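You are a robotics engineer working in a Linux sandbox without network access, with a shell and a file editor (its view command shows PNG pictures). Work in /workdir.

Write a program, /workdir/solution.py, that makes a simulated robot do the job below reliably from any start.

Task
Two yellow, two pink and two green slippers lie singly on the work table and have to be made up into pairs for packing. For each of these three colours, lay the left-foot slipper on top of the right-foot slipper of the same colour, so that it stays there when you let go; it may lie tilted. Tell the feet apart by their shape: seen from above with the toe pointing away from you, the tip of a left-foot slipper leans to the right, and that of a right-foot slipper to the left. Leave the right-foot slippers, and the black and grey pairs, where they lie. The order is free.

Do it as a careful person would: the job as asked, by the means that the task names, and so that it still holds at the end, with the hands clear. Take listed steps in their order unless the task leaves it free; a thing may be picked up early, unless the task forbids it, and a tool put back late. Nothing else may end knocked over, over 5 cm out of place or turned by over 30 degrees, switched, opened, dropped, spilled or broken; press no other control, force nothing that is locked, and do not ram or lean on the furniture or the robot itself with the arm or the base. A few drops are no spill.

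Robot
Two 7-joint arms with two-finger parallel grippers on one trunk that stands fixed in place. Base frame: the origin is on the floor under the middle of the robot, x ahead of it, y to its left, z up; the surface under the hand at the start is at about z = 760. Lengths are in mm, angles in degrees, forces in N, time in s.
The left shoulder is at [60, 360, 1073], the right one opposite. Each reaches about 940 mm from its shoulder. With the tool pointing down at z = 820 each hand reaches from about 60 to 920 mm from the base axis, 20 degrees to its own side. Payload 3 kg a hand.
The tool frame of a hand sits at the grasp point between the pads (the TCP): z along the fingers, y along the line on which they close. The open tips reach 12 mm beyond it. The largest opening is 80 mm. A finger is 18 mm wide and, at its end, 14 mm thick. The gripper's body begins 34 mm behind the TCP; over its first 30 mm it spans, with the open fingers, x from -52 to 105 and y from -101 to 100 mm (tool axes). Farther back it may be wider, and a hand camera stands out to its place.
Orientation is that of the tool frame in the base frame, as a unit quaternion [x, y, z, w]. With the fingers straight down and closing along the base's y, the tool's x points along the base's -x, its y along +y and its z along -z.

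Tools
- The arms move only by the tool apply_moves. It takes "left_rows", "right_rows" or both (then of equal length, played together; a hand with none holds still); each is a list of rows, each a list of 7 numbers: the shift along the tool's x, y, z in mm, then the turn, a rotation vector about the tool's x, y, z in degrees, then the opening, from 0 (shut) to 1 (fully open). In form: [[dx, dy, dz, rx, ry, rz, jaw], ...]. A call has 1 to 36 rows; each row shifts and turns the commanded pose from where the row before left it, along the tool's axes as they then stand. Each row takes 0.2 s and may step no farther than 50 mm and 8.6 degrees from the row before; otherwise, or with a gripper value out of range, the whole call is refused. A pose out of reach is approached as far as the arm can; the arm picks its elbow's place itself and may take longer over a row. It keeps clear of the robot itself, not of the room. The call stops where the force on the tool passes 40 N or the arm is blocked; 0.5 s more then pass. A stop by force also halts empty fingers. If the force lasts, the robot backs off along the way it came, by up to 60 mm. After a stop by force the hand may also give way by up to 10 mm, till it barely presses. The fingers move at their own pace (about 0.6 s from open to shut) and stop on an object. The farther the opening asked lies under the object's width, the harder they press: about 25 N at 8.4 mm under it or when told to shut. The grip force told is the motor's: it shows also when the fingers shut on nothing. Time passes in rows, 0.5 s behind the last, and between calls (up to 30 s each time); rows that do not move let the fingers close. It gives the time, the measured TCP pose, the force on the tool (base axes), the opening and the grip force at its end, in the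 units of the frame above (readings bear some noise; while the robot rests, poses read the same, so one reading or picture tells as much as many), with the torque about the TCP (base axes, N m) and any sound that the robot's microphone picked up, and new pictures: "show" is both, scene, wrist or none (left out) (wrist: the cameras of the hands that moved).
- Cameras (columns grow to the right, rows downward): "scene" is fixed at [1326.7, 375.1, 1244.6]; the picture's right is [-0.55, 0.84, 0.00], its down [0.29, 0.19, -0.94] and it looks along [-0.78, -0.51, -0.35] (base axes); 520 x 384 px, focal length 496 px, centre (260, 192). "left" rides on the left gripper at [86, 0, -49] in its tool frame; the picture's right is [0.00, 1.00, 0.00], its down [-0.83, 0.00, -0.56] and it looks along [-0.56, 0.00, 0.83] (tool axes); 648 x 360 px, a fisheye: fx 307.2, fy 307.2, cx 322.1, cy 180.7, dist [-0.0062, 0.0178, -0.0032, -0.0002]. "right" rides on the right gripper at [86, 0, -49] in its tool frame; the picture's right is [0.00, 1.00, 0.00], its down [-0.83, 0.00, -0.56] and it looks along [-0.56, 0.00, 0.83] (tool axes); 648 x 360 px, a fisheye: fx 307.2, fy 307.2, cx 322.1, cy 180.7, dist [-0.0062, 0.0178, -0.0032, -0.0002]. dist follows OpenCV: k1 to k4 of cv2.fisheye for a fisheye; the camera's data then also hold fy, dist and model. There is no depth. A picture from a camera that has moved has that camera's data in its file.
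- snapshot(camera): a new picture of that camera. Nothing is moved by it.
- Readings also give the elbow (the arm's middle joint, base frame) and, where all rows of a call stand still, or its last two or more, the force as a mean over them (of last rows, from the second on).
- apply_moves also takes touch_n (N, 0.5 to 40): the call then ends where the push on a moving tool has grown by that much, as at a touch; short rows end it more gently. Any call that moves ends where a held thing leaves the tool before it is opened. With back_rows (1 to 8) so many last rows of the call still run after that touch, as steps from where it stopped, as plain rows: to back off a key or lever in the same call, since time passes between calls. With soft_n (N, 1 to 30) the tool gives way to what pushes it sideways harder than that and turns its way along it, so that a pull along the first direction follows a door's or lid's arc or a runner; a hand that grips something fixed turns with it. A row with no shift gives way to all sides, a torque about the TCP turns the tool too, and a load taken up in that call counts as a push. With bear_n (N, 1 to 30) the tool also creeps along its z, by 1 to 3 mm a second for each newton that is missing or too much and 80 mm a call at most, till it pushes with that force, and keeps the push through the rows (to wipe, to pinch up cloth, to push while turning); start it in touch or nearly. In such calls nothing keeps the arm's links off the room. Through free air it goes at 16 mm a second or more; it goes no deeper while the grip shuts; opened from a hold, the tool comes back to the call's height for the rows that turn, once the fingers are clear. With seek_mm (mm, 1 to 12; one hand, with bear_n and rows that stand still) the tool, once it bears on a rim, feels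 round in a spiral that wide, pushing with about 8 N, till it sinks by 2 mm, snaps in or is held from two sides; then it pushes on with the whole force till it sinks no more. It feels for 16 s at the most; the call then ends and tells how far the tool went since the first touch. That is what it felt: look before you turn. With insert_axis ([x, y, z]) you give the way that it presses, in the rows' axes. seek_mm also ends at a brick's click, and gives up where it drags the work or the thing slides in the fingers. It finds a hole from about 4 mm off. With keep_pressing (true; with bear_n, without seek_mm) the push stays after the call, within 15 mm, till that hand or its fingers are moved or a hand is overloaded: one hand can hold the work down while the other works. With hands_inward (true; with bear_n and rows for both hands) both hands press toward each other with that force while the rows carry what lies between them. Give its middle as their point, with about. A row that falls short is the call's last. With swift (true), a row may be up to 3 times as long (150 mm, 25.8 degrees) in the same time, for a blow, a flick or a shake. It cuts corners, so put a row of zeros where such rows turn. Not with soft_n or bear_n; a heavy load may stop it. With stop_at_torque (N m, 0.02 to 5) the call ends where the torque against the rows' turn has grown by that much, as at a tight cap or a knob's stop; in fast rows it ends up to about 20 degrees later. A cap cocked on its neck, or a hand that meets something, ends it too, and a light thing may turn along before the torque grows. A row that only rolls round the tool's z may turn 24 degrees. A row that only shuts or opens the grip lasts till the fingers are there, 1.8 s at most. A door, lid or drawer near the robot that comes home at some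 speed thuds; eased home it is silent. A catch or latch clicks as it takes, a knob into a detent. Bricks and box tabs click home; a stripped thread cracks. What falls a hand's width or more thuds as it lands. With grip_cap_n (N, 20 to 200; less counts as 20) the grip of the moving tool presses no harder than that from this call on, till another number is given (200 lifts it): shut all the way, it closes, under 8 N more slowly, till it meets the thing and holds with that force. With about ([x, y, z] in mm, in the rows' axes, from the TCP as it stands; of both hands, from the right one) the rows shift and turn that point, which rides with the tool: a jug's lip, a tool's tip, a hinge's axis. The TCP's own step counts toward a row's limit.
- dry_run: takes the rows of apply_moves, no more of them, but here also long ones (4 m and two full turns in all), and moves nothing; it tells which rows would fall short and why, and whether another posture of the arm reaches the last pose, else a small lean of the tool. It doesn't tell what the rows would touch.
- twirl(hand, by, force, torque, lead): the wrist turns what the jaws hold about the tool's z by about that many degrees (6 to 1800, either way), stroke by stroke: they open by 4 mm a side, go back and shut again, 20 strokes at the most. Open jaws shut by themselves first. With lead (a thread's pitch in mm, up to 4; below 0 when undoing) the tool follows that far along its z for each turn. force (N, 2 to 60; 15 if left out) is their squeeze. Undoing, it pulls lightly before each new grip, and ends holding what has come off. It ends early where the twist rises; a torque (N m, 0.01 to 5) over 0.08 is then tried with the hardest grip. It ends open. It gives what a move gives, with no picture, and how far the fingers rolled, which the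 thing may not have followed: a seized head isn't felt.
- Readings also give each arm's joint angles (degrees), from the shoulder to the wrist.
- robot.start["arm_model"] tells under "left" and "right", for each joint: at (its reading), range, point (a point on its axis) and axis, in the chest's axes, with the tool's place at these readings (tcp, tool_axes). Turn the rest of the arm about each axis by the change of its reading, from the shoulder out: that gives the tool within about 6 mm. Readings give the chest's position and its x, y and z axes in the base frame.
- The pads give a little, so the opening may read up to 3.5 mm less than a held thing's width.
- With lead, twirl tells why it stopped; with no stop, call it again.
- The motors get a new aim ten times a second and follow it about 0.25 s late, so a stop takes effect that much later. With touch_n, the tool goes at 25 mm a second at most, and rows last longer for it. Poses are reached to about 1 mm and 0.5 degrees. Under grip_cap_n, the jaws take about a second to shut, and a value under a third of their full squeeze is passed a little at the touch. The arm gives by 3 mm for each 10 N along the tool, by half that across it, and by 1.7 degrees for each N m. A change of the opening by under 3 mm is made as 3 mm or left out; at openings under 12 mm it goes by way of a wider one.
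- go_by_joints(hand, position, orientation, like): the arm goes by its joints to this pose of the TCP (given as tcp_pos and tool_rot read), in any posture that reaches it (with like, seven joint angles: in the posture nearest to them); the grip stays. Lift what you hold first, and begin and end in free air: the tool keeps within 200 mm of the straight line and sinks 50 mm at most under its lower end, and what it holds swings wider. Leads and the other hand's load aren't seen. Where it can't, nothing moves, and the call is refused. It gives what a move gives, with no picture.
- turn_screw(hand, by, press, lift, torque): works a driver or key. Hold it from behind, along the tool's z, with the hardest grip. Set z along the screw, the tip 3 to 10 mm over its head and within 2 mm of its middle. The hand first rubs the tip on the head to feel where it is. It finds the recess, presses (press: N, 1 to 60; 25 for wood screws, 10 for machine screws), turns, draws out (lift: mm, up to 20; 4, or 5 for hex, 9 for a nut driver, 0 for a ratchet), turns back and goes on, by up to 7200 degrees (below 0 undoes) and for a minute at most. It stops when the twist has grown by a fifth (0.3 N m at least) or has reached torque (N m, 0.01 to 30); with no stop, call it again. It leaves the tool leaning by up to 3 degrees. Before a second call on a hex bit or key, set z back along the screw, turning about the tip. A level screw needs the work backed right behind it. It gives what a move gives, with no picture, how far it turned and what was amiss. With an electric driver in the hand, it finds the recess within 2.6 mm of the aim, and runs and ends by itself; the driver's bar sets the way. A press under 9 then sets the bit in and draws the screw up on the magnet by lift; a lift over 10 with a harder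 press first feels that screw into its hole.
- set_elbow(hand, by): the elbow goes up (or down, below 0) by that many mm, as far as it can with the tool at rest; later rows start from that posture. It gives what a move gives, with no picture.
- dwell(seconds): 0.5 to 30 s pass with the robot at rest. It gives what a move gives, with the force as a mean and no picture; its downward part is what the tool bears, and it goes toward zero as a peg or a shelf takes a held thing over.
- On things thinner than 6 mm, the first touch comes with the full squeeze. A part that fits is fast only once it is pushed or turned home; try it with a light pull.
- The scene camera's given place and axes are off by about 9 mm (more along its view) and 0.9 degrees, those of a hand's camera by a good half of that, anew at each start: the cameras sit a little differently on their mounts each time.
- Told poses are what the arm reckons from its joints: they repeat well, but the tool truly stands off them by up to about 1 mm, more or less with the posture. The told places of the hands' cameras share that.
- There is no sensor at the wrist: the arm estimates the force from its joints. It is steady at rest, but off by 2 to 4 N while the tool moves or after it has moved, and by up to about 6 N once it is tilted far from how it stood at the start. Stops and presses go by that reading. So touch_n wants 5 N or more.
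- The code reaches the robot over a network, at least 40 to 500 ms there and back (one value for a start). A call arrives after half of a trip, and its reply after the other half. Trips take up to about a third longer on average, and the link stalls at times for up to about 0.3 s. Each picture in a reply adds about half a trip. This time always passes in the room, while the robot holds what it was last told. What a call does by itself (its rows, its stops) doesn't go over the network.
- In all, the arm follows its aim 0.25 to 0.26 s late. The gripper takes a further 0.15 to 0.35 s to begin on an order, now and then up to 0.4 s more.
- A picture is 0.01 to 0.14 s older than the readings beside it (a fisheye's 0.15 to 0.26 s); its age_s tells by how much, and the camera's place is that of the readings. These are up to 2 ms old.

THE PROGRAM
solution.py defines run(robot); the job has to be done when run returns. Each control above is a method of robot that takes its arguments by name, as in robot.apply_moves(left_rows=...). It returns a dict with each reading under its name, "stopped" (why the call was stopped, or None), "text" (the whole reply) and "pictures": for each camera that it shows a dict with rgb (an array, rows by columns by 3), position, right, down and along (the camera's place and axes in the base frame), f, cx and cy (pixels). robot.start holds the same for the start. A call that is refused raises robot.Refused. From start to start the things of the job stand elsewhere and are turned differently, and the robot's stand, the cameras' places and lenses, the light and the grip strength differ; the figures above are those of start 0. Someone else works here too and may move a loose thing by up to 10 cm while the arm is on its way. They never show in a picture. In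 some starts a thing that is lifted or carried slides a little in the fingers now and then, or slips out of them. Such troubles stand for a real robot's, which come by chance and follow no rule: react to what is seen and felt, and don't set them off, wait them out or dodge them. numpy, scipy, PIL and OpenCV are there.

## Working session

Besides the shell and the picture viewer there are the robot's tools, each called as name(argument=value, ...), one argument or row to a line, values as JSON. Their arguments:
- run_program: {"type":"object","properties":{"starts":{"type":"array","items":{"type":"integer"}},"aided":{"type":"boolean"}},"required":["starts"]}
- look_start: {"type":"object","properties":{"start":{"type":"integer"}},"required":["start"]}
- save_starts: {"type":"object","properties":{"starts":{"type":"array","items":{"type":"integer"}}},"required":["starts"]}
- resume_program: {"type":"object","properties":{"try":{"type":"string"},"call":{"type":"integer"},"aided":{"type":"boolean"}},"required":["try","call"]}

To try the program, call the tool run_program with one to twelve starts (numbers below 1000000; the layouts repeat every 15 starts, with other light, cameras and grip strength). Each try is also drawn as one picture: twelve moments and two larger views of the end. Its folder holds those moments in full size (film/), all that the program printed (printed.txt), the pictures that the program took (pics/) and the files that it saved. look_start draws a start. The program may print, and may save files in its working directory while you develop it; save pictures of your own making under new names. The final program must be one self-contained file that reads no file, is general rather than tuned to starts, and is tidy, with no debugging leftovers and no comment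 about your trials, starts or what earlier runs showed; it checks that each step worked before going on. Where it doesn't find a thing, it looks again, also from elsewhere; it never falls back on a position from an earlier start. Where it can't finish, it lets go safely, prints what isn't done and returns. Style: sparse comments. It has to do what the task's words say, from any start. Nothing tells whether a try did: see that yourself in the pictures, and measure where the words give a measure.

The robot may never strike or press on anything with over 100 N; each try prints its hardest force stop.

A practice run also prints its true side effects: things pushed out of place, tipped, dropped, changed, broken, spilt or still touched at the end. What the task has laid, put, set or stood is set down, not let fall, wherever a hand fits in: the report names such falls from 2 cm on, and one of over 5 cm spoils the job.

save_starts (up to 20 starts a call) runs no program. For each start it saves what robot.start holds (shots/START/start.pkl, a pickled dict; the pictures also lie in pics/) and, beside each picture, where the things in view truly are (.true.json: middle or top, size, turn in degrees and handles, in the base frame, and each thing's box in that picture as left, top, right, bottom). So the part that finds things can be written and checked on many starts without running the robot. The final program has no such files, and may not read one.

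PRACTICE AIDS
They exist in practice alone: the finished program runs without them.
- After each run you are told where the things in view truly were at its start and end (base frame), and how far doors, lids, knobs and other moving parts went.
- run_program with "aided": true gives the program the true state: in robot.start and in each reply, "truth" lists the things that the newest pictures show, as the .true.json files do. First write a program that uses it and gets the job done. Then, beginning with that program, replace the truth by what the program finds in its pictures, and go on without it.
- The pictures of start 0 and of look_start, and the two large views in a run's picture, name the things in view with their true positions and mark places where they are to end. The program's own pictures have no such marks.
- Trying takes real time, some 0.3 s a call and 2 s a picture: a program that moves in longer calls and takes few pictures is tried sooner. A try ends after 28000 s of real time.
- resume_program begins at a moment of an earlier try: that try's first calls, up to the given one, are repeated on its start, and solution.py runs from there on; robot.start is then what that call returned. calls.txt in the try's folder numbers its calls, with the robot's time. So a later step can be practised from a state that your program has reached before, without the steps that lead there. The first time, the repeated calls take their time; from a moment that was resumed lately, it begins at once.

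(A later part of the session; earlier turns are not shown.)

```bash
cd /workdir && ls -la . src dev runs && cat src/a_see.py
```

```text
.:
total 44
drwxr-xr-x  9 agent agent 4096 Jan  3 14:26 .
drwxr-xr-x 22 root  root  4096 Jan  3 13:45 ..
drwxr-xr-x  2 agent agent 4096 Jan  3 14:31 dev
drwxr-xr-x  2 agent agent 4096 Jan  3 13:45 pics
drwxr-xr-x 10 agent agent 4096 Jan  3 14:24 runs
drwxr-xr-x 57 agent agent 4096 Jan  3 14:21 shots
-rw-r--r--  1 agent agent 5865 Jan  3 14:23 solution.py
drwxr-xr-x  2 agent agent 4096 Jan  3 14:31 src
drwxr-xr-x  3 agent agent 4096 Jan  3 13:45 start0
drwxr-xr-x  2 agent agent 4096 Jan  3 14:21 tmp

dev:
total 28028
drwxr-xr-x 2 agent agent     4096 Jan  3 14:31 .
drwxr-xr-x 9 agent agent     4096 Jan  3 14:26 ..
-rw-r--r-- 1 agent agent     2569 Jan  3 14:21 colstat.py
-rw-r--r-- 1 agent agent     2864 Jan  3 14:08 exp1.py
-rw-r--r-- 1 agent agent 28632558 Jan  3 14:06 fit_model.pkl
-rw-r--r-- 1 agent agent     6855 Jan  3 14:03 fitmodel.py
-rw-r--r-- 1 agent agent     1211 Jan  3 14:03 geo.py
-rw-r--r-- 1 agent agent     1210 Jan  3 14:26 lib.py
-rw-r--r-- 1 agent agent     2148 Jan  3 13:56 motion.py
-rw-r--r-- 1 agent agent      661 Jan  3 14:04 showfit.py
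-rw-r--r-- 1 agent agent      665 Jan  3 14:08 showhand.py
-rw-r--r-- 1 agent agent      335 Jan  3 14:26 t1.py
-rw-r--r-- 1 agent agent      944 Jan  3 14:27 t2.py
-rw-r--r-- 1 agent agent      774 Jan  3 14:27 t3.py
-rw-r--r-- 1 agent agent     1566 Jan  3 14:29 t4.py
-rw-r--r-- 1 agent agent     1194 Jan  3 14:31 t5.py

runs:
total 40
drwxr-xr-x 10 agent agent 4096 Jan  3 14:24 .
drwxr-xr-x  9 agent agent 4096 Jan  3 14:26 ..
drwxr-xr-x  4 agent agent 4096 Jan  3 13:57 002_start0
drwxr-xr-x  4 agent agent 4096 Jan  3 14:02 003_start1
drwxr-xr-x  4 agent agent 4096 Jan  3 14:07 004_start1
drwxr-xr-x  4 agent agent 4096 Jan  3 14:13 005_start1
drwxr-xr-x  4 agent agent 4096 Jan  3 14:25 008_start2
drwxr-xr-x  4 agent agent 4096 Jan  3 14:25 008_start3
drwxr-xr-x  4 agent agent 4096 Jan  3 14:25 008_start7
drwxr-xr-x  4 agent agent 4096 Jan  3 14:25 008_start9

src:
total 40
drwxr-xr-x 2 agent agent  4096 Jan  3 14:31 .
drwxr-xr-x 9 agent agent  4096 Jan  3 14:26 ..
-rw-r--r-- 1 agent agent 18929 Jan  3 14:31 a_see.py
-rw-r--r-- 1 agent agent 11601 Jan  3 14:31 b_move.py
"""Pairs up slippers: each left-foot slipper is pinched by its strap and laid on its right-foot mate."""
import copy
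import itertools

import cv2
import numpy as np
from scipy.interpolate import CubicSpline
from scipy.ndimage import gaussian_filter, gaussian_filter1d, map_coordinates
from scipy.spatial import cKDTree
from scipy.spatial.transform import Rotation
from scipy.special import expit

TABLE = 760.0
UP = np.array([0.0, 0.0, 1.0])
LEFT, RIGHT = 1, -1
SIDE = {'left': 1, 'right': -1}
SCALE = {'green': 267 / 254, 'yellow': 1.0, 'pink': 240 / 254}
CHROMA = {'green': (-0.15, -0.18), 'yellow': (0.07, -0.36), 'pink': (0.29, 0.02)}  # log R/G, log B/G


def unit(v):
    return v / (np.linalg.norm(v, axis=-1, keepdims=True) + 1e-9)


def turn(axis, degrees):
    return Rotation.from_euler(axis, degrees, degrees=True).as_matrix()


def spin(vector):
    return Rotation.from_rotvec(vector).as_matrix()


def wrap(degrees):
    return (degrees + 180) % 360 - 180


class Pose:
    def __init__(self, rot, pos):
        self.rot, self.pos = np.array(rot, float), np.array(pos, float)

    def __call__(self, points):
        return np.asarray(points, float) @ self.rot.T + self.pos

    def __matmul__(self, other):
        return Pose(self.rot @ other.rot, self(other.pos))

    def __add__(self, shift):
        return Pose(self.rot, self.pos + shift)

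    def inv(self):
        return Pose(self.rot.T, -self.pos @ self.rot)

    def back(self, mm):
        return self + -mm * self.rot[:, 2]

    def angle_to(self, other):
        return np.degrees(Rotation.from_matrix(self.rot.T @ other.rot).magnitude())


# Shape of a left-foot slipper, 254 mm long: x to the toe, y to its left, z up from the sole.

def sole_outline(count):
    radii = [1.004, 1.022, 1.084, 1.133, 1.055, 0.965, 0.930, 1.063, 1.110, 1.034,
             1.004, 1.038, 1.116, 1.064, 0.919, 0.964, 1.077, 1.197, 1.147, 1.047, 1.004]
    angle = np.arange(count) * 2 * np.pi / count
    radius = CubicSpline(np.linspace(0, 2 * np.pi, len(radii)), radii, bc_type='periodic')(angle)
    return np.c_[127 * radius * np.cos(angle), 50 * radius * np.sin(angle)]


def rim_height(x):
    return np.interp(x, [-127, -64, 0, 64, 127], [28.8, 28.4, 30.8, 27.3, 26.0])


def sole_surface(count):
    edge = sole_outline(count)
    along = np.roll(edge, -1, 0) - np.roll(edge, 1, 0)
    outward = unit(np.c_[along[:, 1], -along[:, 0]])
    profile = [(0, 8), (0.12, 2), (0.4, 0), (0.85, 0.6), (1, 3.5)]
    return np.array([np.c_[edge - inset * outward, share * rim_height(edge[:, 0])] for share, inset in profile])


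def strap_surface(rows, columns):
    s, angle = np.linspace(0, 1, rows)[:, None], np.linspace(0, np.pi, columns)

    def along(rear, middle, front):
        return 2 * rear * (s - 0.5) * (s - 1) - 4 * middle * s * (s - 1) + 2 * front * s * (s - 0.5)

    power = along(0.82, 0.93, 1.03)
    left = (np.sign(np.cos(angle)) * np.abs(np.cos(angle)) ** power + 1) / 2
    rise = np.abs(np.sin(angle)) ** power
    rear = -6.8 + 1.1 * left + 18.2 * (1 - (1 - rise) ** 1.6)
    front = 99.2 - 8.5 * left - 6.4 * rise
    x = rear + (front - rear) * s
    edge, inset = sole_outline(120), along(0.9, 1.7, 2.0)
    y_left = np.interp(along(-5.7, 42.5, 90.7), *edge[59:0:-1].T) - inset
    y_right = np.interp(along(-6.8, 46.2, 99.2), *edge[61:].T) + inset
    y = y_right + (y_left - y_right) * left - 3.3 * rise ** 2
    base = rim_height(x) - 2
    return np.stack([x, y, base + (along(76.0, 59.8, 47.5) - base) * rise], -1)


def quads(rows, columns, closed, first):
    i, j = np.meshgrid(np.arange(rows - 1), np.arange(columns - (not closed)), indexing='ij')
    k = (j + 1) % columns
    return first + np.stack([i * columns + j, i * columns + k, (i + 1) * columns + k,
                             (i + 1) * columns + j], -1).reshape(-1, 4)


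MESH = np.concatenate([sole_surface(60).reshape(-1, 3), strap_surface(7, 25).reshape(-1, 3)])
FACES = np.concatenate([quads(5, 60, True, 0), quads(7, 25, False, 300)])
CAPS = [np.arange(60), np.arange(240, 300)]


class Slipper:
    def __init__(self, colour, foot, pose, flat=True):
        self.colour, self.foot, self.pose, self.flat = colour, foot, pose, flat
        self.scale = SCALE[colour]

    def at(self, pose, flat=False):
        return Slipper(self.colour, self.foot, pose, flat)

    def sized(self, points):
        return np.asarray(points, float) * self.scale * [1, self.foot, 1]

    def world(self, points):
        return self.pose(self.sized(points))

    @property
    def middle(self):
        return self.world([0, 0, 30])

    @property
    def heading(self):
        return np.degrees(np.arctan2(self.pose.rot[1, 0], self.pose.rot[0, 0]))

    @property
    def tilt(self):
        return np.degrees(np.arccos(np.clip(self.pose.rot[2, 2], -1, 1)))

    def gap_to(self, other):
        return np.linalg.norm(self.world(MESH) - other.world(MESH), axis=1).max()


def colour_cast(a, b, bright):
    span = 1.0
    counts = np.histogram2d(a[bright], b[bright], 200, [[-span, span]] * 2)[0]
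    density = np.sqrt(gaussian_filter(counts, 3))
    casts = np.array(list(itertools.product(np.arange(-0.2, 0.21, 0.01), repeat=2)))
    votes = sum(map_coordinates(density, (casts + centre + span).T * 100 - 0.5, order=1)
                for centre in [(0.0, 0.0), *CHROMA.values()])
    return casts[np.argmax(votes * np.exp(-(casts ** 2).sum(1) / (2 * 0.2 ** 2)))]


def colour_maps(rgb):
    """For each colour, how much each pixel looks like it, from 0 to 1."""
    log = np.log(cv2.GaussianBlur(rgb, (0, 0), 0.8) + 8)
    a, b, light = log[..., 0] - log[..., 1], log[..., 2] - log[..., 1], log.max(-1)
    cast = colour_cast(a, b, (light > np.percentile(light, 60)) & (light < np.log(255)))
    a, b = a - cast[0], b - cast[1]
    washed = 1 - 0.4 * expit((light - np.log(250)) / 0.03)
    maps = {}
    for colour, centre in CHROMA.items():
        full = np.hypot(*centre)
        along, across = (a * centre[0] + b * centre[1]) / full, np.abs(a * centre[1] - b * centre[0]) / full
        maps[colour] = (expit((along - 0.55 * full * washed) / 0.02) * expit((0.42 * along + 0.02 - across) / 0.015)
                        * expit((light - np.log(30)) / 0.1))
    # The table has the hue of pink, but is darker.
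    table = np.percentile(light[maps['pink'] >= min(0.5, maps['pink'].max())], 25)
    maps['pink'] *= expit((light - min(table + 0.55, np.log(150))) / 0.07)
    return maps


class View:
    """One picture. mount is its camera's estimated offset (shift, rotation vector), shared between views."""

    def __init__(self, name, picture, mount, hand_parts=()):
        self.name, self.picture, self.mount, self.hand_parts = name, picture, mount, hand_parts
        self.rgb = np.asarray(picture['rgb'], np.float32)
        self.shape = self.rgb.shape[:2]
        self.maps = colour_maps(self.rgb)
        u, _, vt = np.linalg.svd(np.array([picture[k] for k in ('right', 'down', 'along')], float).T)
        self.told = Pose(u @ vt, picture['position'])
        self.mark_free()

    @property
    def to_camera(self):
        return Pose(spin(self.mount[3:]), self.mount[:3]) @ self.told.inv()

    def lens(self, q):
        pic = self.picture
        if pic.get('model') == 'fisheye':
            radius = np.hypot(q[..., 0], q[..., 1]) + 1e-9
            angle = np.arctan2(radius, q[..., 2])
            gain = angle * np.polyval([*pic['dist'][::-1], 1], np.minimum(angle, 1.5) ** 2) / radius
        else:
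            gain = 1 / np.maximum(q[..., 2], 1)
        return q[..., :2] * gain[..., None] * [pic['f'], pic.get('fy', pic['f'])] + [pic['cx'], pic['cy']]

    def pixels(self, points):
        return self.lens(self.to_camera(points))

    def mark_free(self):
        """Marks the pixels that neither the picture's border nor a hand spoils."""
        self.free = np.pad(np.ones(np.array(self.shape) - 6, np.uint8), 3)
        if self.picture.get('model') == 'fisheye':
            rows, columns = np.indices(self.shape)
            self.free[np.hypot(columns - self.picture['cx'], rows - self.picture['cy']) > 330] = 0
        for corners in self.hand_parts:
            q = self.to_camera(corners)
            q = q[unit(q)[:, 2] > 0.2]
            if len(q) > 3:
                hull = cv2.convexHull(np.clip(self.lens(q), -2000, 2000).astype(np.int32))
                cv2.fillConvexPoly(self.free, hull, 0)
                cv2.polylines(self.free, [hull], True, 0, 9)


def sample(image, pixels, order=1):
    return map_coordinates(image, [pixels[..., 1], pixels[..., 0]], order=order, mode='nearest')


class Outline:
    """A slipper's silhouette in a view: mask, edge points, their outward normals and places in space."""

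    def __init__(self, view, slipper, zoom=2):
        self.mask = np.zeros(view.shape, np.uint8)
        self.points, self.normals, self.places = np.zeros((0, 2)), np.zeros((0, 2)), np.zeros((0, 3))
        corners = slipper.world(MESH)
        q = view.to_camera(corners)
        pixels = view.lens(q)
        size = np.array(view.shape[::-1])
        low, high = np.maximum(pixels.min(0).astype(int) - 2, 0), np.minimum(pixels.max(0).astype(int) + 3, size)
        self.depth = np.linalg.norm(view.to_camera(slipper.middle))
        if np.median(q[:, 2]) < 10 or (high - low < 8).any():
            return
        fine = np.zeros((high - low)[::-1] * zoom, np.uint8)
        fixed = np.round(((pixels - low + 0.5) * zoom - 0.5) * 16).astype(np.int32)
        for face in fixed[FACES]:
            cv2.fillConvexPoly(fine, face, 1, 8, 4)
        for cap in CAPS:
            cv2.fillPoly(fine, [fixed[cap]], 1, 8, 4)
        self.mask[low[1]:high[1], low[0]:high[0]] = fine[::zoom, ::zoom]
        loops = cv2.findContours(fine, cv2.RETR_EXTERNAL, cv2.CHAIN_APPROX_NONE)[0]
        loop = max(loops, key=len, default=np.zeros((0, 1, 2)))[:, 0].astype(float)
        if len(loop) < 30:
            return
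        along = gaussian_filter1d(loop, 3 * zoom, axis=0, order=1, mode='wrap')
        pick = slice(0, None, max(2 * zoom, len(loop) // 160))
        self.points = (gaussian_filter1d(loop, zoom, axis=0, mode='wrap')[pick] + 0.5) / zoom - 0.5 + low
        self.normals = unit(np.c_[-along[pick, 1], along[pick, 0]])
        self.places = corners[cKDTree(pixels).query(self.points)[1]]


def find_edges(view, colour, outline, others, reach):
    """Searches across an outline for the true edge. Gives offsets in pixels, and which points count and hit."""
    points, normals = outline.points, outline.normals
    counts = np.ones(len(points), bool)
    for offset in (-3, 0, 3):
        spot = points + offset * normals
        counts &= (sample(view.free, spot, 0) > 0) & (sample(others, spot, 0) == 0)
    steps = np.arange(-reach - 4, reach + 4.5)
    line = points[:, None] + steps[:, None] * normals[:, None]
    total = np.cumsum(sample(view.maps[colour], line), 1)
    drop = (2 * total[:, 4:-4] - total[:, :-8] - total[:, 8:]) / 4
    drop *= sample(view.free, line[:, 4:-4], 0) * (1 - sample(others, line[:, 8:], 0))
    best = np.argmax(drop * (1 - 0.4 * (steps[4:-4] / reach) ** 2), 1)
    hits = counts & (drop[np.arange(len(best)), best] > 0.4)
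    near = steps[4:-4][best, None] + 0.5 + np.arange(-3, 3.1, 0.5)
    line = points[:, None] + near[..., None] * normals[:, None]
    shades = np.sqrt(np.stack([sample(view.rgb[..., k], line) for k in range(3)], -1) + 8)
    change = (np.diff(shades, axis=1) ** 2).sum(-1) ** 2 + 1e-12
    offsets = (change * (near[:, 1:] - 0.25)).sum(1) / change.sum(1)
    return offsets, counts, hits


def union(view, outlines):
    mask = np.zeros(view.shape, np.uint8)
    for outline in outlines:
        mask |= outline.mask
    return mask


def mount_spread(name):
    return np.r_[4, 4, 8, np.radians([0.5] * 3)] * (1.8 if name == 'scene' else 1)


def fit(slippers, views, fixed=(), reaches=(14, 10, 7, 5, 4), calibrate=(), trust=(30, 15)):
    """Moves the slippers, and the mounts of the cameras named, till the outlines lie on the pictures' edges.

    Gives each slipper's share of outline that matches, and the count of outline points in sight."""
    mounts = {v.name: v.mount for v in views if v.name in calibrate}
    column = {name: 6 * (len(slippers) + k) for k, name in enumerate(mounts)}
    size = 6 * (len(slippers) + len(mounts))
    first = [copy.copy(s) for s in slippers]
    spread = np.repeat([trust[0], np.radians(trust[1])], 3)
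    still = None
    for reach in reaches:
        if still is None or mounts:
            still = [union(v, [Outline(v, s, 1) for s in fixed]) for v in views]
        normal, pull = np.zeros((size, size)), np.zeros(size)
        matched, seen = np.zeros(len(slippers)), np.zeros(len(slippers))
        for view, covered in zip(views, still):
            outlines = [Outline(view, s, 2 if reach < 6 else 1) for s in slippers]
            camera = view.to_camera
            for k, (slipper, outline) in enumerate(zip(slippers, outlines)):
                if not len(outline.points):
                    continue
                others = covered | union(view, outlines[:k] + outlines[k + 1:])
                per_mm = view.picture['f'] / outline.depth
                offsets, counts, hits = find_edges(view, slipper.colour, outline, others,
                                                   int(max(3, reach * min(per_mm, 2))))
                noise = np.hypot(0.5, 0.5 * per_mm)
                seen[k] += counts.sum()
                matched[k] += np.exp(-0.5 * (offsets[hits] / (1.5 * noise)) ** 2).sum()
                offsets, places = offsets[hits], outline.places[hits]
                q = camera(places)
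                slope = np.stack([((view.lens(q + e) - view.lens(q)) * outline.normals[hits]).sum(1)
                                  for e in 0.1 * np.eye(3)], 1) / 0.1
                rows = np.zeros((len(q), size))
                push = slope @ camera.rot
                rows[:, 6 * k:6 * k + 6] = np.c_[push, np.cross(places - slipper.middle, push)]
                if view.name in mounts:
                    rows[:, column[view.name]:column[view.name] + 6] = np.c_[slope, np.cross(q, slope)]
                weights = 0.15 / noise ** 2 / (1 + (offsets / (noise * reach / 2.5)) ** 2) ** 2
                normal += rows.T @ (rows * weights[:, None])
                pull += rows.T @ (offsets * weights)
        errors, spreads = [], []
        for slipper, start in zip(slippers, first):
            error = np.r_[start.middle - slipper.middle,
                          Rotation.from_matrix(start.pose.rot @ slipper.pose.rot.T).as_rotvec()]
            allowed = spread.copy()
            if slipper.flat:
                error[2], allowed[2] = TABLE - slipper.pose.pos[2], 0.4
                error[3:5], allowed[3:5] = np.cross(slipper.pose.rot[:, 2], UP)[:2], 0.002
            errors.append(error)
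            spreads.append(allowed)
        errors = np.concatenate(errors + [-mount for mount in mounts.values()])
        stiffness = np.concatenate(spreads + [mount_spread(name) for name in mounts]) ** -2.0
        step = np.linalg.solve(normal + np.diag(stiffness), pull + stiffness * errors)
        for slipper, change in zip(slippers, step.reshape(-1, 6)):
            rot, middle = spin(change[3:]), slipper.middle
            slipper.pose = Pose(rot, middle + change[:3] - rot @ middle) @ slipper.pose
        for name, mount in mounts.items():
            mount += step[column[name]:column[name] + 6]
    return matched / np.maximum(seen, 30), seen


CELL = 4
GROUND = np.stack(np.meshgrid(np.arange(80, 1200, CELL), np.arange(-660, 660, CELL), [TABLE + 27],
                              indexing='ij'), -1)[:, :, 0]


def ground_map(views, colour):
    """The colour's map on the plane of the soles' rims, from -1 to 1; 0 where nothing is known."""
    total, weight = np.zeros(GROUND.shape[:2]), np.full(GROUND.shape[:2], 0.01)
    for view in views:
        pixels = view.pixels(GROUND)
        steep = unit(view.told.pos - GROUND)[..., 2] ** 4 * sample(view.free, pixels, 0)
        total += steep * (2 * sample(view.maps[colour], pixels) - 1)
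        weight += steep
    return (total / weight).astype(np.float32)


def footprint(colour, heading):
    half = 42
    edge = sole_outline(60) * SCALE[colour] @ turn('z', heading)[:2, :2].T / CELL + half
    stamp = np.zeros((2 * half + 1,) * 2, np.uint8)
    cv2.fillPoly(stamp, [np.round(edge[:, ::-1] * 16).astype(np.int32)], 1, 8, 4)
    return stamp


def spot_soles(views, colour, count):
    """The best places for sole-shaped patches of a colour, as (x, y, heading)."""
    ground, spots = ground_map(views, colour), []
    for _ in range(count):
        best = (-np.inf,)
        for heading in range(0, 180, 6):
            stamp = footprint(colour, heading) | footprint(colour, heading + 180)
            ring = cv2.dilate(stamp, np.ones((7, 7))) - stamp
            kernel = (stamp / stamp.sum() - 0.35 * ring / ring.sum()).astype(np.float32)
            match = cv2.filter2D(ground, -1, kernel, borderType=cv2.BORDER_REPLICATE)
            if match.max() > best[0]:
                best = (match.max(), np.unravel_index(match.argmax(), match.shape), heading, stamp)
        score, cell, heading, stamp = best
        if score < 0.2:
            break
        spots.append((*GROUND[cell][:2], heading))
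        taken = np.zeros_like(ground)
        taken[cell] = 1
        ground[cv2.filter2D(taken, -1, stamp.astype(np.float32)) > 0.5] = -1
    return spots


def lying(colour, foot, x, y, heading):
    return Slipper(colour, foot, Pose(turn('z', heading), [x, y, TABLE]))


def best_guess(guesses, views, fixed, reaches, **options):
    """Fits each guessed slipper on its own; gives the best one's score and that slipper."""
    scores = [fit([guess], views, fixed, reaches, **options)[0][0] for guess in guesses]
    return max(scores), guesses[int(np.argmax(scores))]


def settle_kind(slipper, views, fixed, reaches=(7, 4, 4)):
    """Tries a lying slipper as either foot and either way round."""
    return best_guess([lying(slipper.colour, foot, *slipper.pose.pos[:2], slipper.heading + half_turn)
                       for foot in (LEFT, RIGHT) for half_turn in (0, 180)], views, fixed, reaches)


def find_lying(views, colours, fixed=()):
    """Finds the slippers of these colours that lie flat and singly on the table."""
    found = [lying(colour, LEFT, *spot) for colour in colours for spot in spot_soles(views, colour, 2)]
    for k, slipper in enumerate(found):
        found[k] = settle_kind(slipper, views, [*fixed, *found[:k], *found[k + 1:]], (14, 9, 6, 4))[1]
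    return found


def calibrate(slippers, views):
    hand_views = [v for v in views if v.name in SIDE]
    fit(slippers, hand_views, reaches=(9, 6, 4, 4), calibrate=SIDE)
    for view in views:
        view.mark_free()
    fit(slippers, views, reaches=(40, 30, 20, 12, 8, 5, 4), calibrate=['scene', *SIDE], trust=(1, 0.5))
```

```bash
cd /workdir && cat src/b_move.py && cat dev/lib.py && cat dev/t5.py && cat dev/t2.py
```

```text
# The hands

FLIP = np.diag([1.0, -1.0, -1.0])  # fingers down, camera on the side of +x
CAMERA_AT = np.array([86.0, 0.0, -49.0])
CAMERA_DIP = 56  # how steeply the camera looks down when the fingers point down
PINCH_OPENING, RELEASE_OPENING = 22, 26


def hand_boxes(opening):
    """The hand in its tool frame, as boxes (low corner, high corner): fingers, body, camera and wrist."""
    half, boxes = opening / 2, []
    for inner, outer, width, z_low, z_high in [(0, 14, 9, -6, 12), (6, 22, 10, -20, -6), (3, 27, 10.5, -34, -20)]:
        boxes.append([(-width, half + inner, z_low), (width, half + outer, z_high)])
        boxes.append([(-width, -half - outer, z_low), (width, -half - inner, z_high)])
    boxes += [[(-19, -101, -60), (19, 101, -34)], [(-27, -103, -110), (27, 103, -60)],
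              [(-52, -18, -82), (-20, 18, -42)], [(20, -8, -97), (80, 8, -62)], [(66, -20, -84), (105, 20, -44)],
              [(-58, -58, -260), (58, 58, -105)]]
    return np.array(boxes, float)


def box_corners(boxes):
    return np.array([list(itertools.product(*box.T)) for box in boxes])


def shoulder(hand):
    return np.array([60.0, 360.0 * SIDE[hand], 1073.0])


def wrist(hand, pose):
    """Where the forearm ends if the wrist's offset points to the shoulder."""
    axis, behind = pose.rot[:, 2], pose.back(207).pos
    inward = shoulder(hand) - behind
    return behind + 88 * unit(inward - (inward @ axis) * axis)


def stretch(hand, pose):
    return np.linalg.norm(wrist(hand, pose) - shoulder(hand))


def swing_and_twist(hand, rot):
    """Splits a tool's orientation into its lean from the vertical and its turn, the latter within the wrist's range."""
    swing = unit(np.cross(-UP, rot[:, 2])) * np.arccos(np.clip(-rot[2, 2], -1, 1))
    x = spin(-swing) @ rot[:, 0]
    middle = 180 - 70 * SIDE[hand]
    return swing, middle + wrap(np.degrees(np.arctan2(x[1], x[0])) - middle)


def reachable(hand, pose, limit=708):
    out = pose.pos - shoulder(hand)
    twist = swing_and_twist(hand, pose.rot)[1] - np.degrees(np.arctan2(out[1], out[0]))
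    return 215 < stretch(hand, pose) < limit and abs(twist - 180 + 45 * SIDE[hand]) < 160


def camera_pose(place, heading, dip):
    """The tool pose whose camera is at a place and looks along a heading, down by dip (past 90: back again)."""
    rot = turn('z', heading + 180) @ turn('y', CAMERA_DIP - dip) @ FLIP
    return Pose(rot, place - rot @ CAMERA_AT)


def rest_pose(hand):
    return camera_pose(np.array([430.0, 480.0 * SIDE[hand], 1150.0]), -80 * SIDE[hand], 51)


class Setback(Exception):
    pass


class Rig:
    def __init__(self, robot):
        self.robot, self.state = robot, dict(robot.start)
        self.mounts = {name: np.zeros(6) for name in ('scene', *SIDE)}
        self.opening = {hand: 80.0 for hand in SIDE}

    def call(self, tool, **arguments):
        try:
            reply = getattr(self.robot, tool)(**arguments)
        except self.robot.Refused as refusal:
            raise Setback(f'{tool} was refused: {refusal}')
        self.state.update(reply)
        return reply

    def tool(self, hand):
        return Pose(Rotation.from_quat(self.state[hand + '_tool_rot']).as_matrix(), self.state[hand + '_tcp_pos'])

    def view(self, name, picture):
        parts = [self.tool(hand)(corners) for hand in SIDE for corners in
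                 box_corners(hand_boxes(self.state[hand + '_opening'])[:7 if hand == name else None])]
        return View(name, picture, self.mounts[name], parts)

    def look(self, *names):
        self.call('dwell', seconds=0.5)
        return [self.view(name, self.call('snapshot', camera=name)['pictures'][name]) for name in names]

    def rows(self, hand, goals, step, degrees):
        rows, last = [], self.tool(hand)
        for goal in goals:
            start = last
            (swing, twist), (end_swing, end_twist) = (swing_and_twist(hand, p.rot) for p in (start, goal))
            angle = np.hypot(np.degrees(np.linalg.norm(end_swing - swing)), end_twist - twist)
            count = int(max(np.linalg.norm(goal.pos - start.pos) / step, angle / degrees)) + 1
            for share in np.arange(1, count + 1) / count:
                rot = spin(swing + share * (end_swing - swing)) @ turn('z', twist + share * (end_twist - twist))
                pose = Pose(rot @ FLIP, start.pos + share * (goal.pos - start.pos))
                change, last = last.inv() @ pose, pose
                rows.append([*change.pos, *Rotation.from_matrix(change.rot).as_rotvec(degrees=True),
                             self.opening[hand] / 80])
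        return np.array(rows).tolist()

    def move(self, hand, *goals, step=40, degrees=7.5, **options):
        """Moves through the goals; gives why it stopped early, or None."""
        rows = self.rows(hand, goals, step, degrees)
        for first in range(0, len(rows), 36):
            stopped = self.call('apply_moves', **{hand + '_rows': rows[first:first + 36]}, **options)['stopped']
            if stopped:
                return stopped
        return None

    def go(self, hand, *goals, **options):
        """Like move, but the last goal has to be reached."""
        stopped = self.move(hand, *goals, **options)
        tool = self.tool(hand)
        if np.linalg.norm(tool.pos - goals[-1].pos) > 4 or tool.angle_to(goals[-1]) > 3:
            raise Setback(stopped or f'the {hand} hand fell short of its goal')

    def fly(self, hand, goal, height=TABLE + 260):
        """Goes to a pose by way of the free air above the things on the table."""
        tool = self.tool(hand)
        if np.linalg.norm(tool.pos - goal.pos) > 4 or tool.angle_to(goal) > 3:
            self.go(hand, *(pose + UP * max(height - pose.pos[2], 0) for pose in (tool, goal)), goal)

    def set_jaws(self, hand, opening):
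        self.opening[hand] = opening
        self.call('apply_moves', **{hand + '_rows': [[0, 0, 0, 0, 0, 0, opening / 80]]})
        self.call('dwell', seconds=0.5)

    def holds(self, hand):
        return self.opening[hand] == 0 and self.state[hand + '_opening'] > 1.5


# Planning

def solid_points():
    sole = sole_surface(110)
    faces = [np.c_[ring[:, :2] * [1, share], ring[:, 2] - sink] for ring, sink in ((sole[0], 0), (sole[-1], 5))
             for share in (0.15, 0.45, 0.75)]
    return np.concatenate([sole.reshape(-1, 3), strap_surface(14, 41).reshape(-1, 3), *faces])


SOLID = solid_points()
APEX = np.array([12.0, -3.0, 76.0])  # the strap's highest point
# By the tool's lean toward the toe: x, y and z of the pinch on the strap's wall, and the tool's roll.
PINCHES = {10: (0.0, 43.5, 43.0, 2), 20: (3.0, 43.0, 43.5, 6), 30: (7.5, 43.0, 44.0, 8),
           40: (10.5, 42.5, 45.0, 10), 50: (12.0, 42.0, 46.0, 10)}


def pinch_pose(slipper, wall, lean):
    """The tool's pose in a slipper's frame for pinching a side wall from the strap's rear opening."""
    x, y, z, roll = PINCHES[lean]
    return Pose(turn('x', wall * roll) @ turn('y', -lean) @ FLIP, np.array([x, wall * y, z]) * slipper.scale)


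def stacked_pose(left, right, way, slope=19.5, behind=22, aside=0):
    """The left slipper resting on its mate's strap and heel; way is 1 for toe over toe, -1 for heel over toe."""
    rot = right.pose.rot @ turn('y', -slope) @ turn('z', 90 - 90 * way)
    return Pose(rot, right.world(APEX + [0, -aside, 0]) - rot @ left.sized([7 + way * behind, -1, 0]))


def cloud(slippers):
    return np.concatenate([s.world(SOLID) for s in slippers] + [np.zeros((1, 3))])


def clearance(hand, pose, opening, points):
    """The least distance from the hand to the points and the table; below 0 if they overlap."""
    boxes = hand_boxes(opening)
    room = min(pose(box_corners(boxes))[..., 2].min() - TABLE,
               np.linalg.norm(points - wrist(hand, pose), axis=1).min() - 75)
    local = pose.inv()(points)
    local = local[((local > [-80, -125, -280]) & (local < [125, 125, 32])).all(1)]
    if len(local):
        out = np.maximum(boxes[:, None, 0] - local, local - boxes[:, None, 1])
        room = min(room, (np.linalg.norm(np.maximum(out, 0), axis=-1) + np.minimum(out.max(-1), 0)).min())
    return room


class Plan:
    """One pick and place: way is that of stacked_pose, or 0 for setting the slipper on the table at spot."""

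    def __init__(self, hand, wall, lean, way, spot=None):
        self.hand, self.wall, self.lean, self.way, self.spot = hand, wall, lean, way, spot
        self.cost = np.inf

    def pinch(self, left):
        return pinch_pose(left, self.wall, self.lean)

    def goal(self, left, right):
        return stacked_pose(left, right, self.way) if self.way else self.spot

    def rate(self, left, right, others):
        hand = self.hand
        pick, place = left.pose @ self.pinch(left), self.goal(left, right) @ self.pinch(left)
        poses = [pick, pick.back(40), pick + UP * 130, place + UP * 60, place, place.back(50)]
        if not all(reachable(hand, pose) and pose.rot[2, 2] < -0.35 for pose in poses):
            return self
        around = cloud([right, *others])
        room = min(clearance(hand, pose, opening, around) for pose, opening in
                   ((pick, PINCH_OPENING), (pick.back(20), PINCH_OPENING), (pick.back(45), PINCH_OPENING),
                    (place, RELEASE_OPENING), (place.back(40), RELEASE_OPENING)))
        if room < -2:
            return self
        spans = [stretch(hand, pose) for pose in poses]
        twists = [swing_and_twist(hand, pose.rot)[1] for pose in (pick, place)]
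        self.room = room
        self.cost = (max(12 - room, 0) + {10: 12, 20: 3, 30: 0, 40: 0.5, 50: 3}[self.lean]
                     + abs(twists[1] - twists[0]) / 40 + max(max(spans) - 670, 0) / 12 + max(330 - min(spans), 0) / 20
                     + max(-SIDE[hand] * place.pos[1], 0) / 60)
        return self


def best_plan(left, right, others, ways=(1, -1), spot=None, barred=()):
    plans = [Plan(*choice, spot).rate(left, right, others)
             for choice in itertools.product(SIDE, (1, -1), PINCHES, ways) if choice[:3] not in barred]
    return min(plans, key=lambda plan: plan.cost)


def distance_to_line(point, start, end):
    share = np.clip((point - start) @ (end - start) / ((end - start) @ (end - start)), 0, 1)
    return np.linalg.norm(point - start - share * (end - start))


def watch_pose(hand, target, worker, work_places):
    """A pose from which the idle hand's camera sees the target from the side, clear of the working arm."""
    best, least = rest_pose(hand), np.inf
    for angle, distance, dip in itertools.product(range(20, 130, 10), range(380, 700, 40), (36, 46)):
        heading = -angle * SIDE[hand]
        pose = camera_pose(target - distance * turn('z', heading) @ turn('y', dip)[:, 0], heading, dip)
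        apart = min(distance_to_line(pose.pos[:2], shoulder(worker)[:2], place[:2]) for place in work_places)
        cost = distance + 3 * abs(angle - 90) + 4 * (dip - 36)
        if (cost < least and apart > 270 and abs(pose.pos[1]) < 450 and pose.pos[0] > 330
                and reachable(hand, pose, 685) and stretch(hand, pose) > 290):
            best, least = pose, cost
    return best


def overhead_pose(hand, target, rot):
    """A pose turned like rot from which the camera sees all of a slipper at target."""
    twist = swing_and_twist(hand, rot)[1]
    for dip, height in itertools.product((90, 100, 78, 66, 112), (270, 230)):
        pose = camera_pose(target - height * turn('z', twist + 180) @ turn('y', dip)[:, 0], twist + 180, dip)
        if reachable(hand, pose, 700):
            return pose
    raise Setback('no view from above is in reach')
import sys,pickle,json,time
sys.path.insert(0,'src')
from a_see import *
np.set_printoptions(precision=2,suppress=True,linewidth=170)
def true_slipper(t):
    return lying(t['name'].split()[0],LEFT if 'left' in t['name'] else RIGHT,t['centre'][0],t['centre'][1],t['yaw']+90)
def draw(view,slippers,K=1,maps=False):
    im=view.rgb[:,:,::-1].astype(np.uint8).copy()
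    if maps:
        m=view.maps; im=(np.clip(m['yellow'][...,None]*[0,255,255]+m['pink'][...,None]*[200,100,255]+m['green'][...,None]*[0,200,0],0,255)*0.75+im*0.25).astype(np.uint8)
    im[view.free==0]=im[view.free==0]//2+np.array([60,0,0],np.uint8)
    im=cv2.resize(im,None,fx=K,fy=K,interpolation=cv2.INTER_CUBIC)
    for s in slippers:
        o=Outline(view,s)
        for p in o.points: cv2.circle(im,tuple(np.round((p+.5)*K-.5).astype(int)),1,(0,0,255) if s.foot==LEFT else (255,80,0),-1)
    return im
def sheet(ims,cols=2,name='tmp/a.png'):
    h=max(i.shape[0] for i in ims); w=max(i.shape[1] for i in ims)
    ims=[np.pad(i,((0,h-i.shape[0]),(0,w-i.shape[1]),(0,0))) for i in ims]
    while len(ims)%cols: ims.append(np.zeros_like(ims[0]))
    cv2.imwrite(name,np.vstack([np.hstack(ims[i:i+cols]) for i in range(0,len(ims),cols)]))
import sys; sys.path.insert(0,'dev')
from lib import *
exec(open('src/b_move.py').read())
for s in range(15):
    T={}
    for c in ['scene','left','right']:
        for t in json.load(open(f'shots/{s}/pics/000_{c}.true.json'))['things']:
            if t['name'].split()[0] in SCALE: T[t['name']]=true_slipper(t)
    out=f'{s:2d} '
    t0=time.time()
    for c in SCALE:
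        L,R=T[c+' left-foot slipper'],T[c+' right-foot slipper']; oth=[x for x in T.values() if x.colour!=c]
        p=best_plan(L,R,oth)
        if p.cost==np.inf:
            spot=L.pose@Pose(turn('z',180),[0,0,0]); p=best_plan(L,R,oth,(0,),spot); out+=f'[turn {p.hand} {p.wall} {p.lean} {p.cost:.0f}] '; L.pose=spot; p=best_plan(L,R,oth)
        pick=L.pose@p.pinch(L); place=p.goal(L,R)@p.pinch(L); o='left' if p.hand=='right' else 'right'
        w=watch_pose(o,(L.middle+R.middle)/2+UP*60,p.hand,[pick.pos,place.pos]); overhead_pose(p.hand,L.middle,pick.rot)
        out+=f'{c[0]}: {p.hand[0]} w{p.wall:+d} a{p.lean} way{p.way:+d} c{p.cost:.0f} room{p.room:.0f} d{stretch(p.hand,pick):.0f}/{stretch(p.hand,place):.0f} {w.pos.round().astype(int)} | '
        L.pose=p.goal(L,R)
    print(out,round(time.time()-t0,1))
from lib import *
import glob
for run in sys.argv[1:]:
    S=pickle.load(open(run+'/shots.pkl','rb')); T={}
    for s in S:
        for t in s['truth'] or []:
            if t['name'].split()[0] in SCALE: T[t['name']]=t
    mounts={c:np.zeros(6) for c in ('scene','left','right')}
    t0=time.time()
    views=[make_view(s['cam'],s['pic'],mounts[s['cam']],s['state']) for s in S[1:]]
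    found=find_all(views)
    print(run,round(time.time()-t0,1),{c:np.r_[m[:3],np.degrees(m[3:])] for c,m in mounts.items()})
    q=fit(found,views,reaches=(4,))
    for s,a,n in zip(found,*q):
        t=min((true_slipper(t) for t in T.values() if t['name'].startswith(s.colour)),key=lambda t:np.linalg.norm(t.middle-s.middle))
        print('  ',s.colour,s.foot,'OK' if t.foot==s.foot else 'WRONG',s.pose.pos-t.pose.pos,round(wrap(s.heading-t.heading),1),round(a,2),n,[(float(a),b,c) for a,b,c in s.dbg])
sheet([draw(v,found) for v in views[2:]+views[:1]],2)
```

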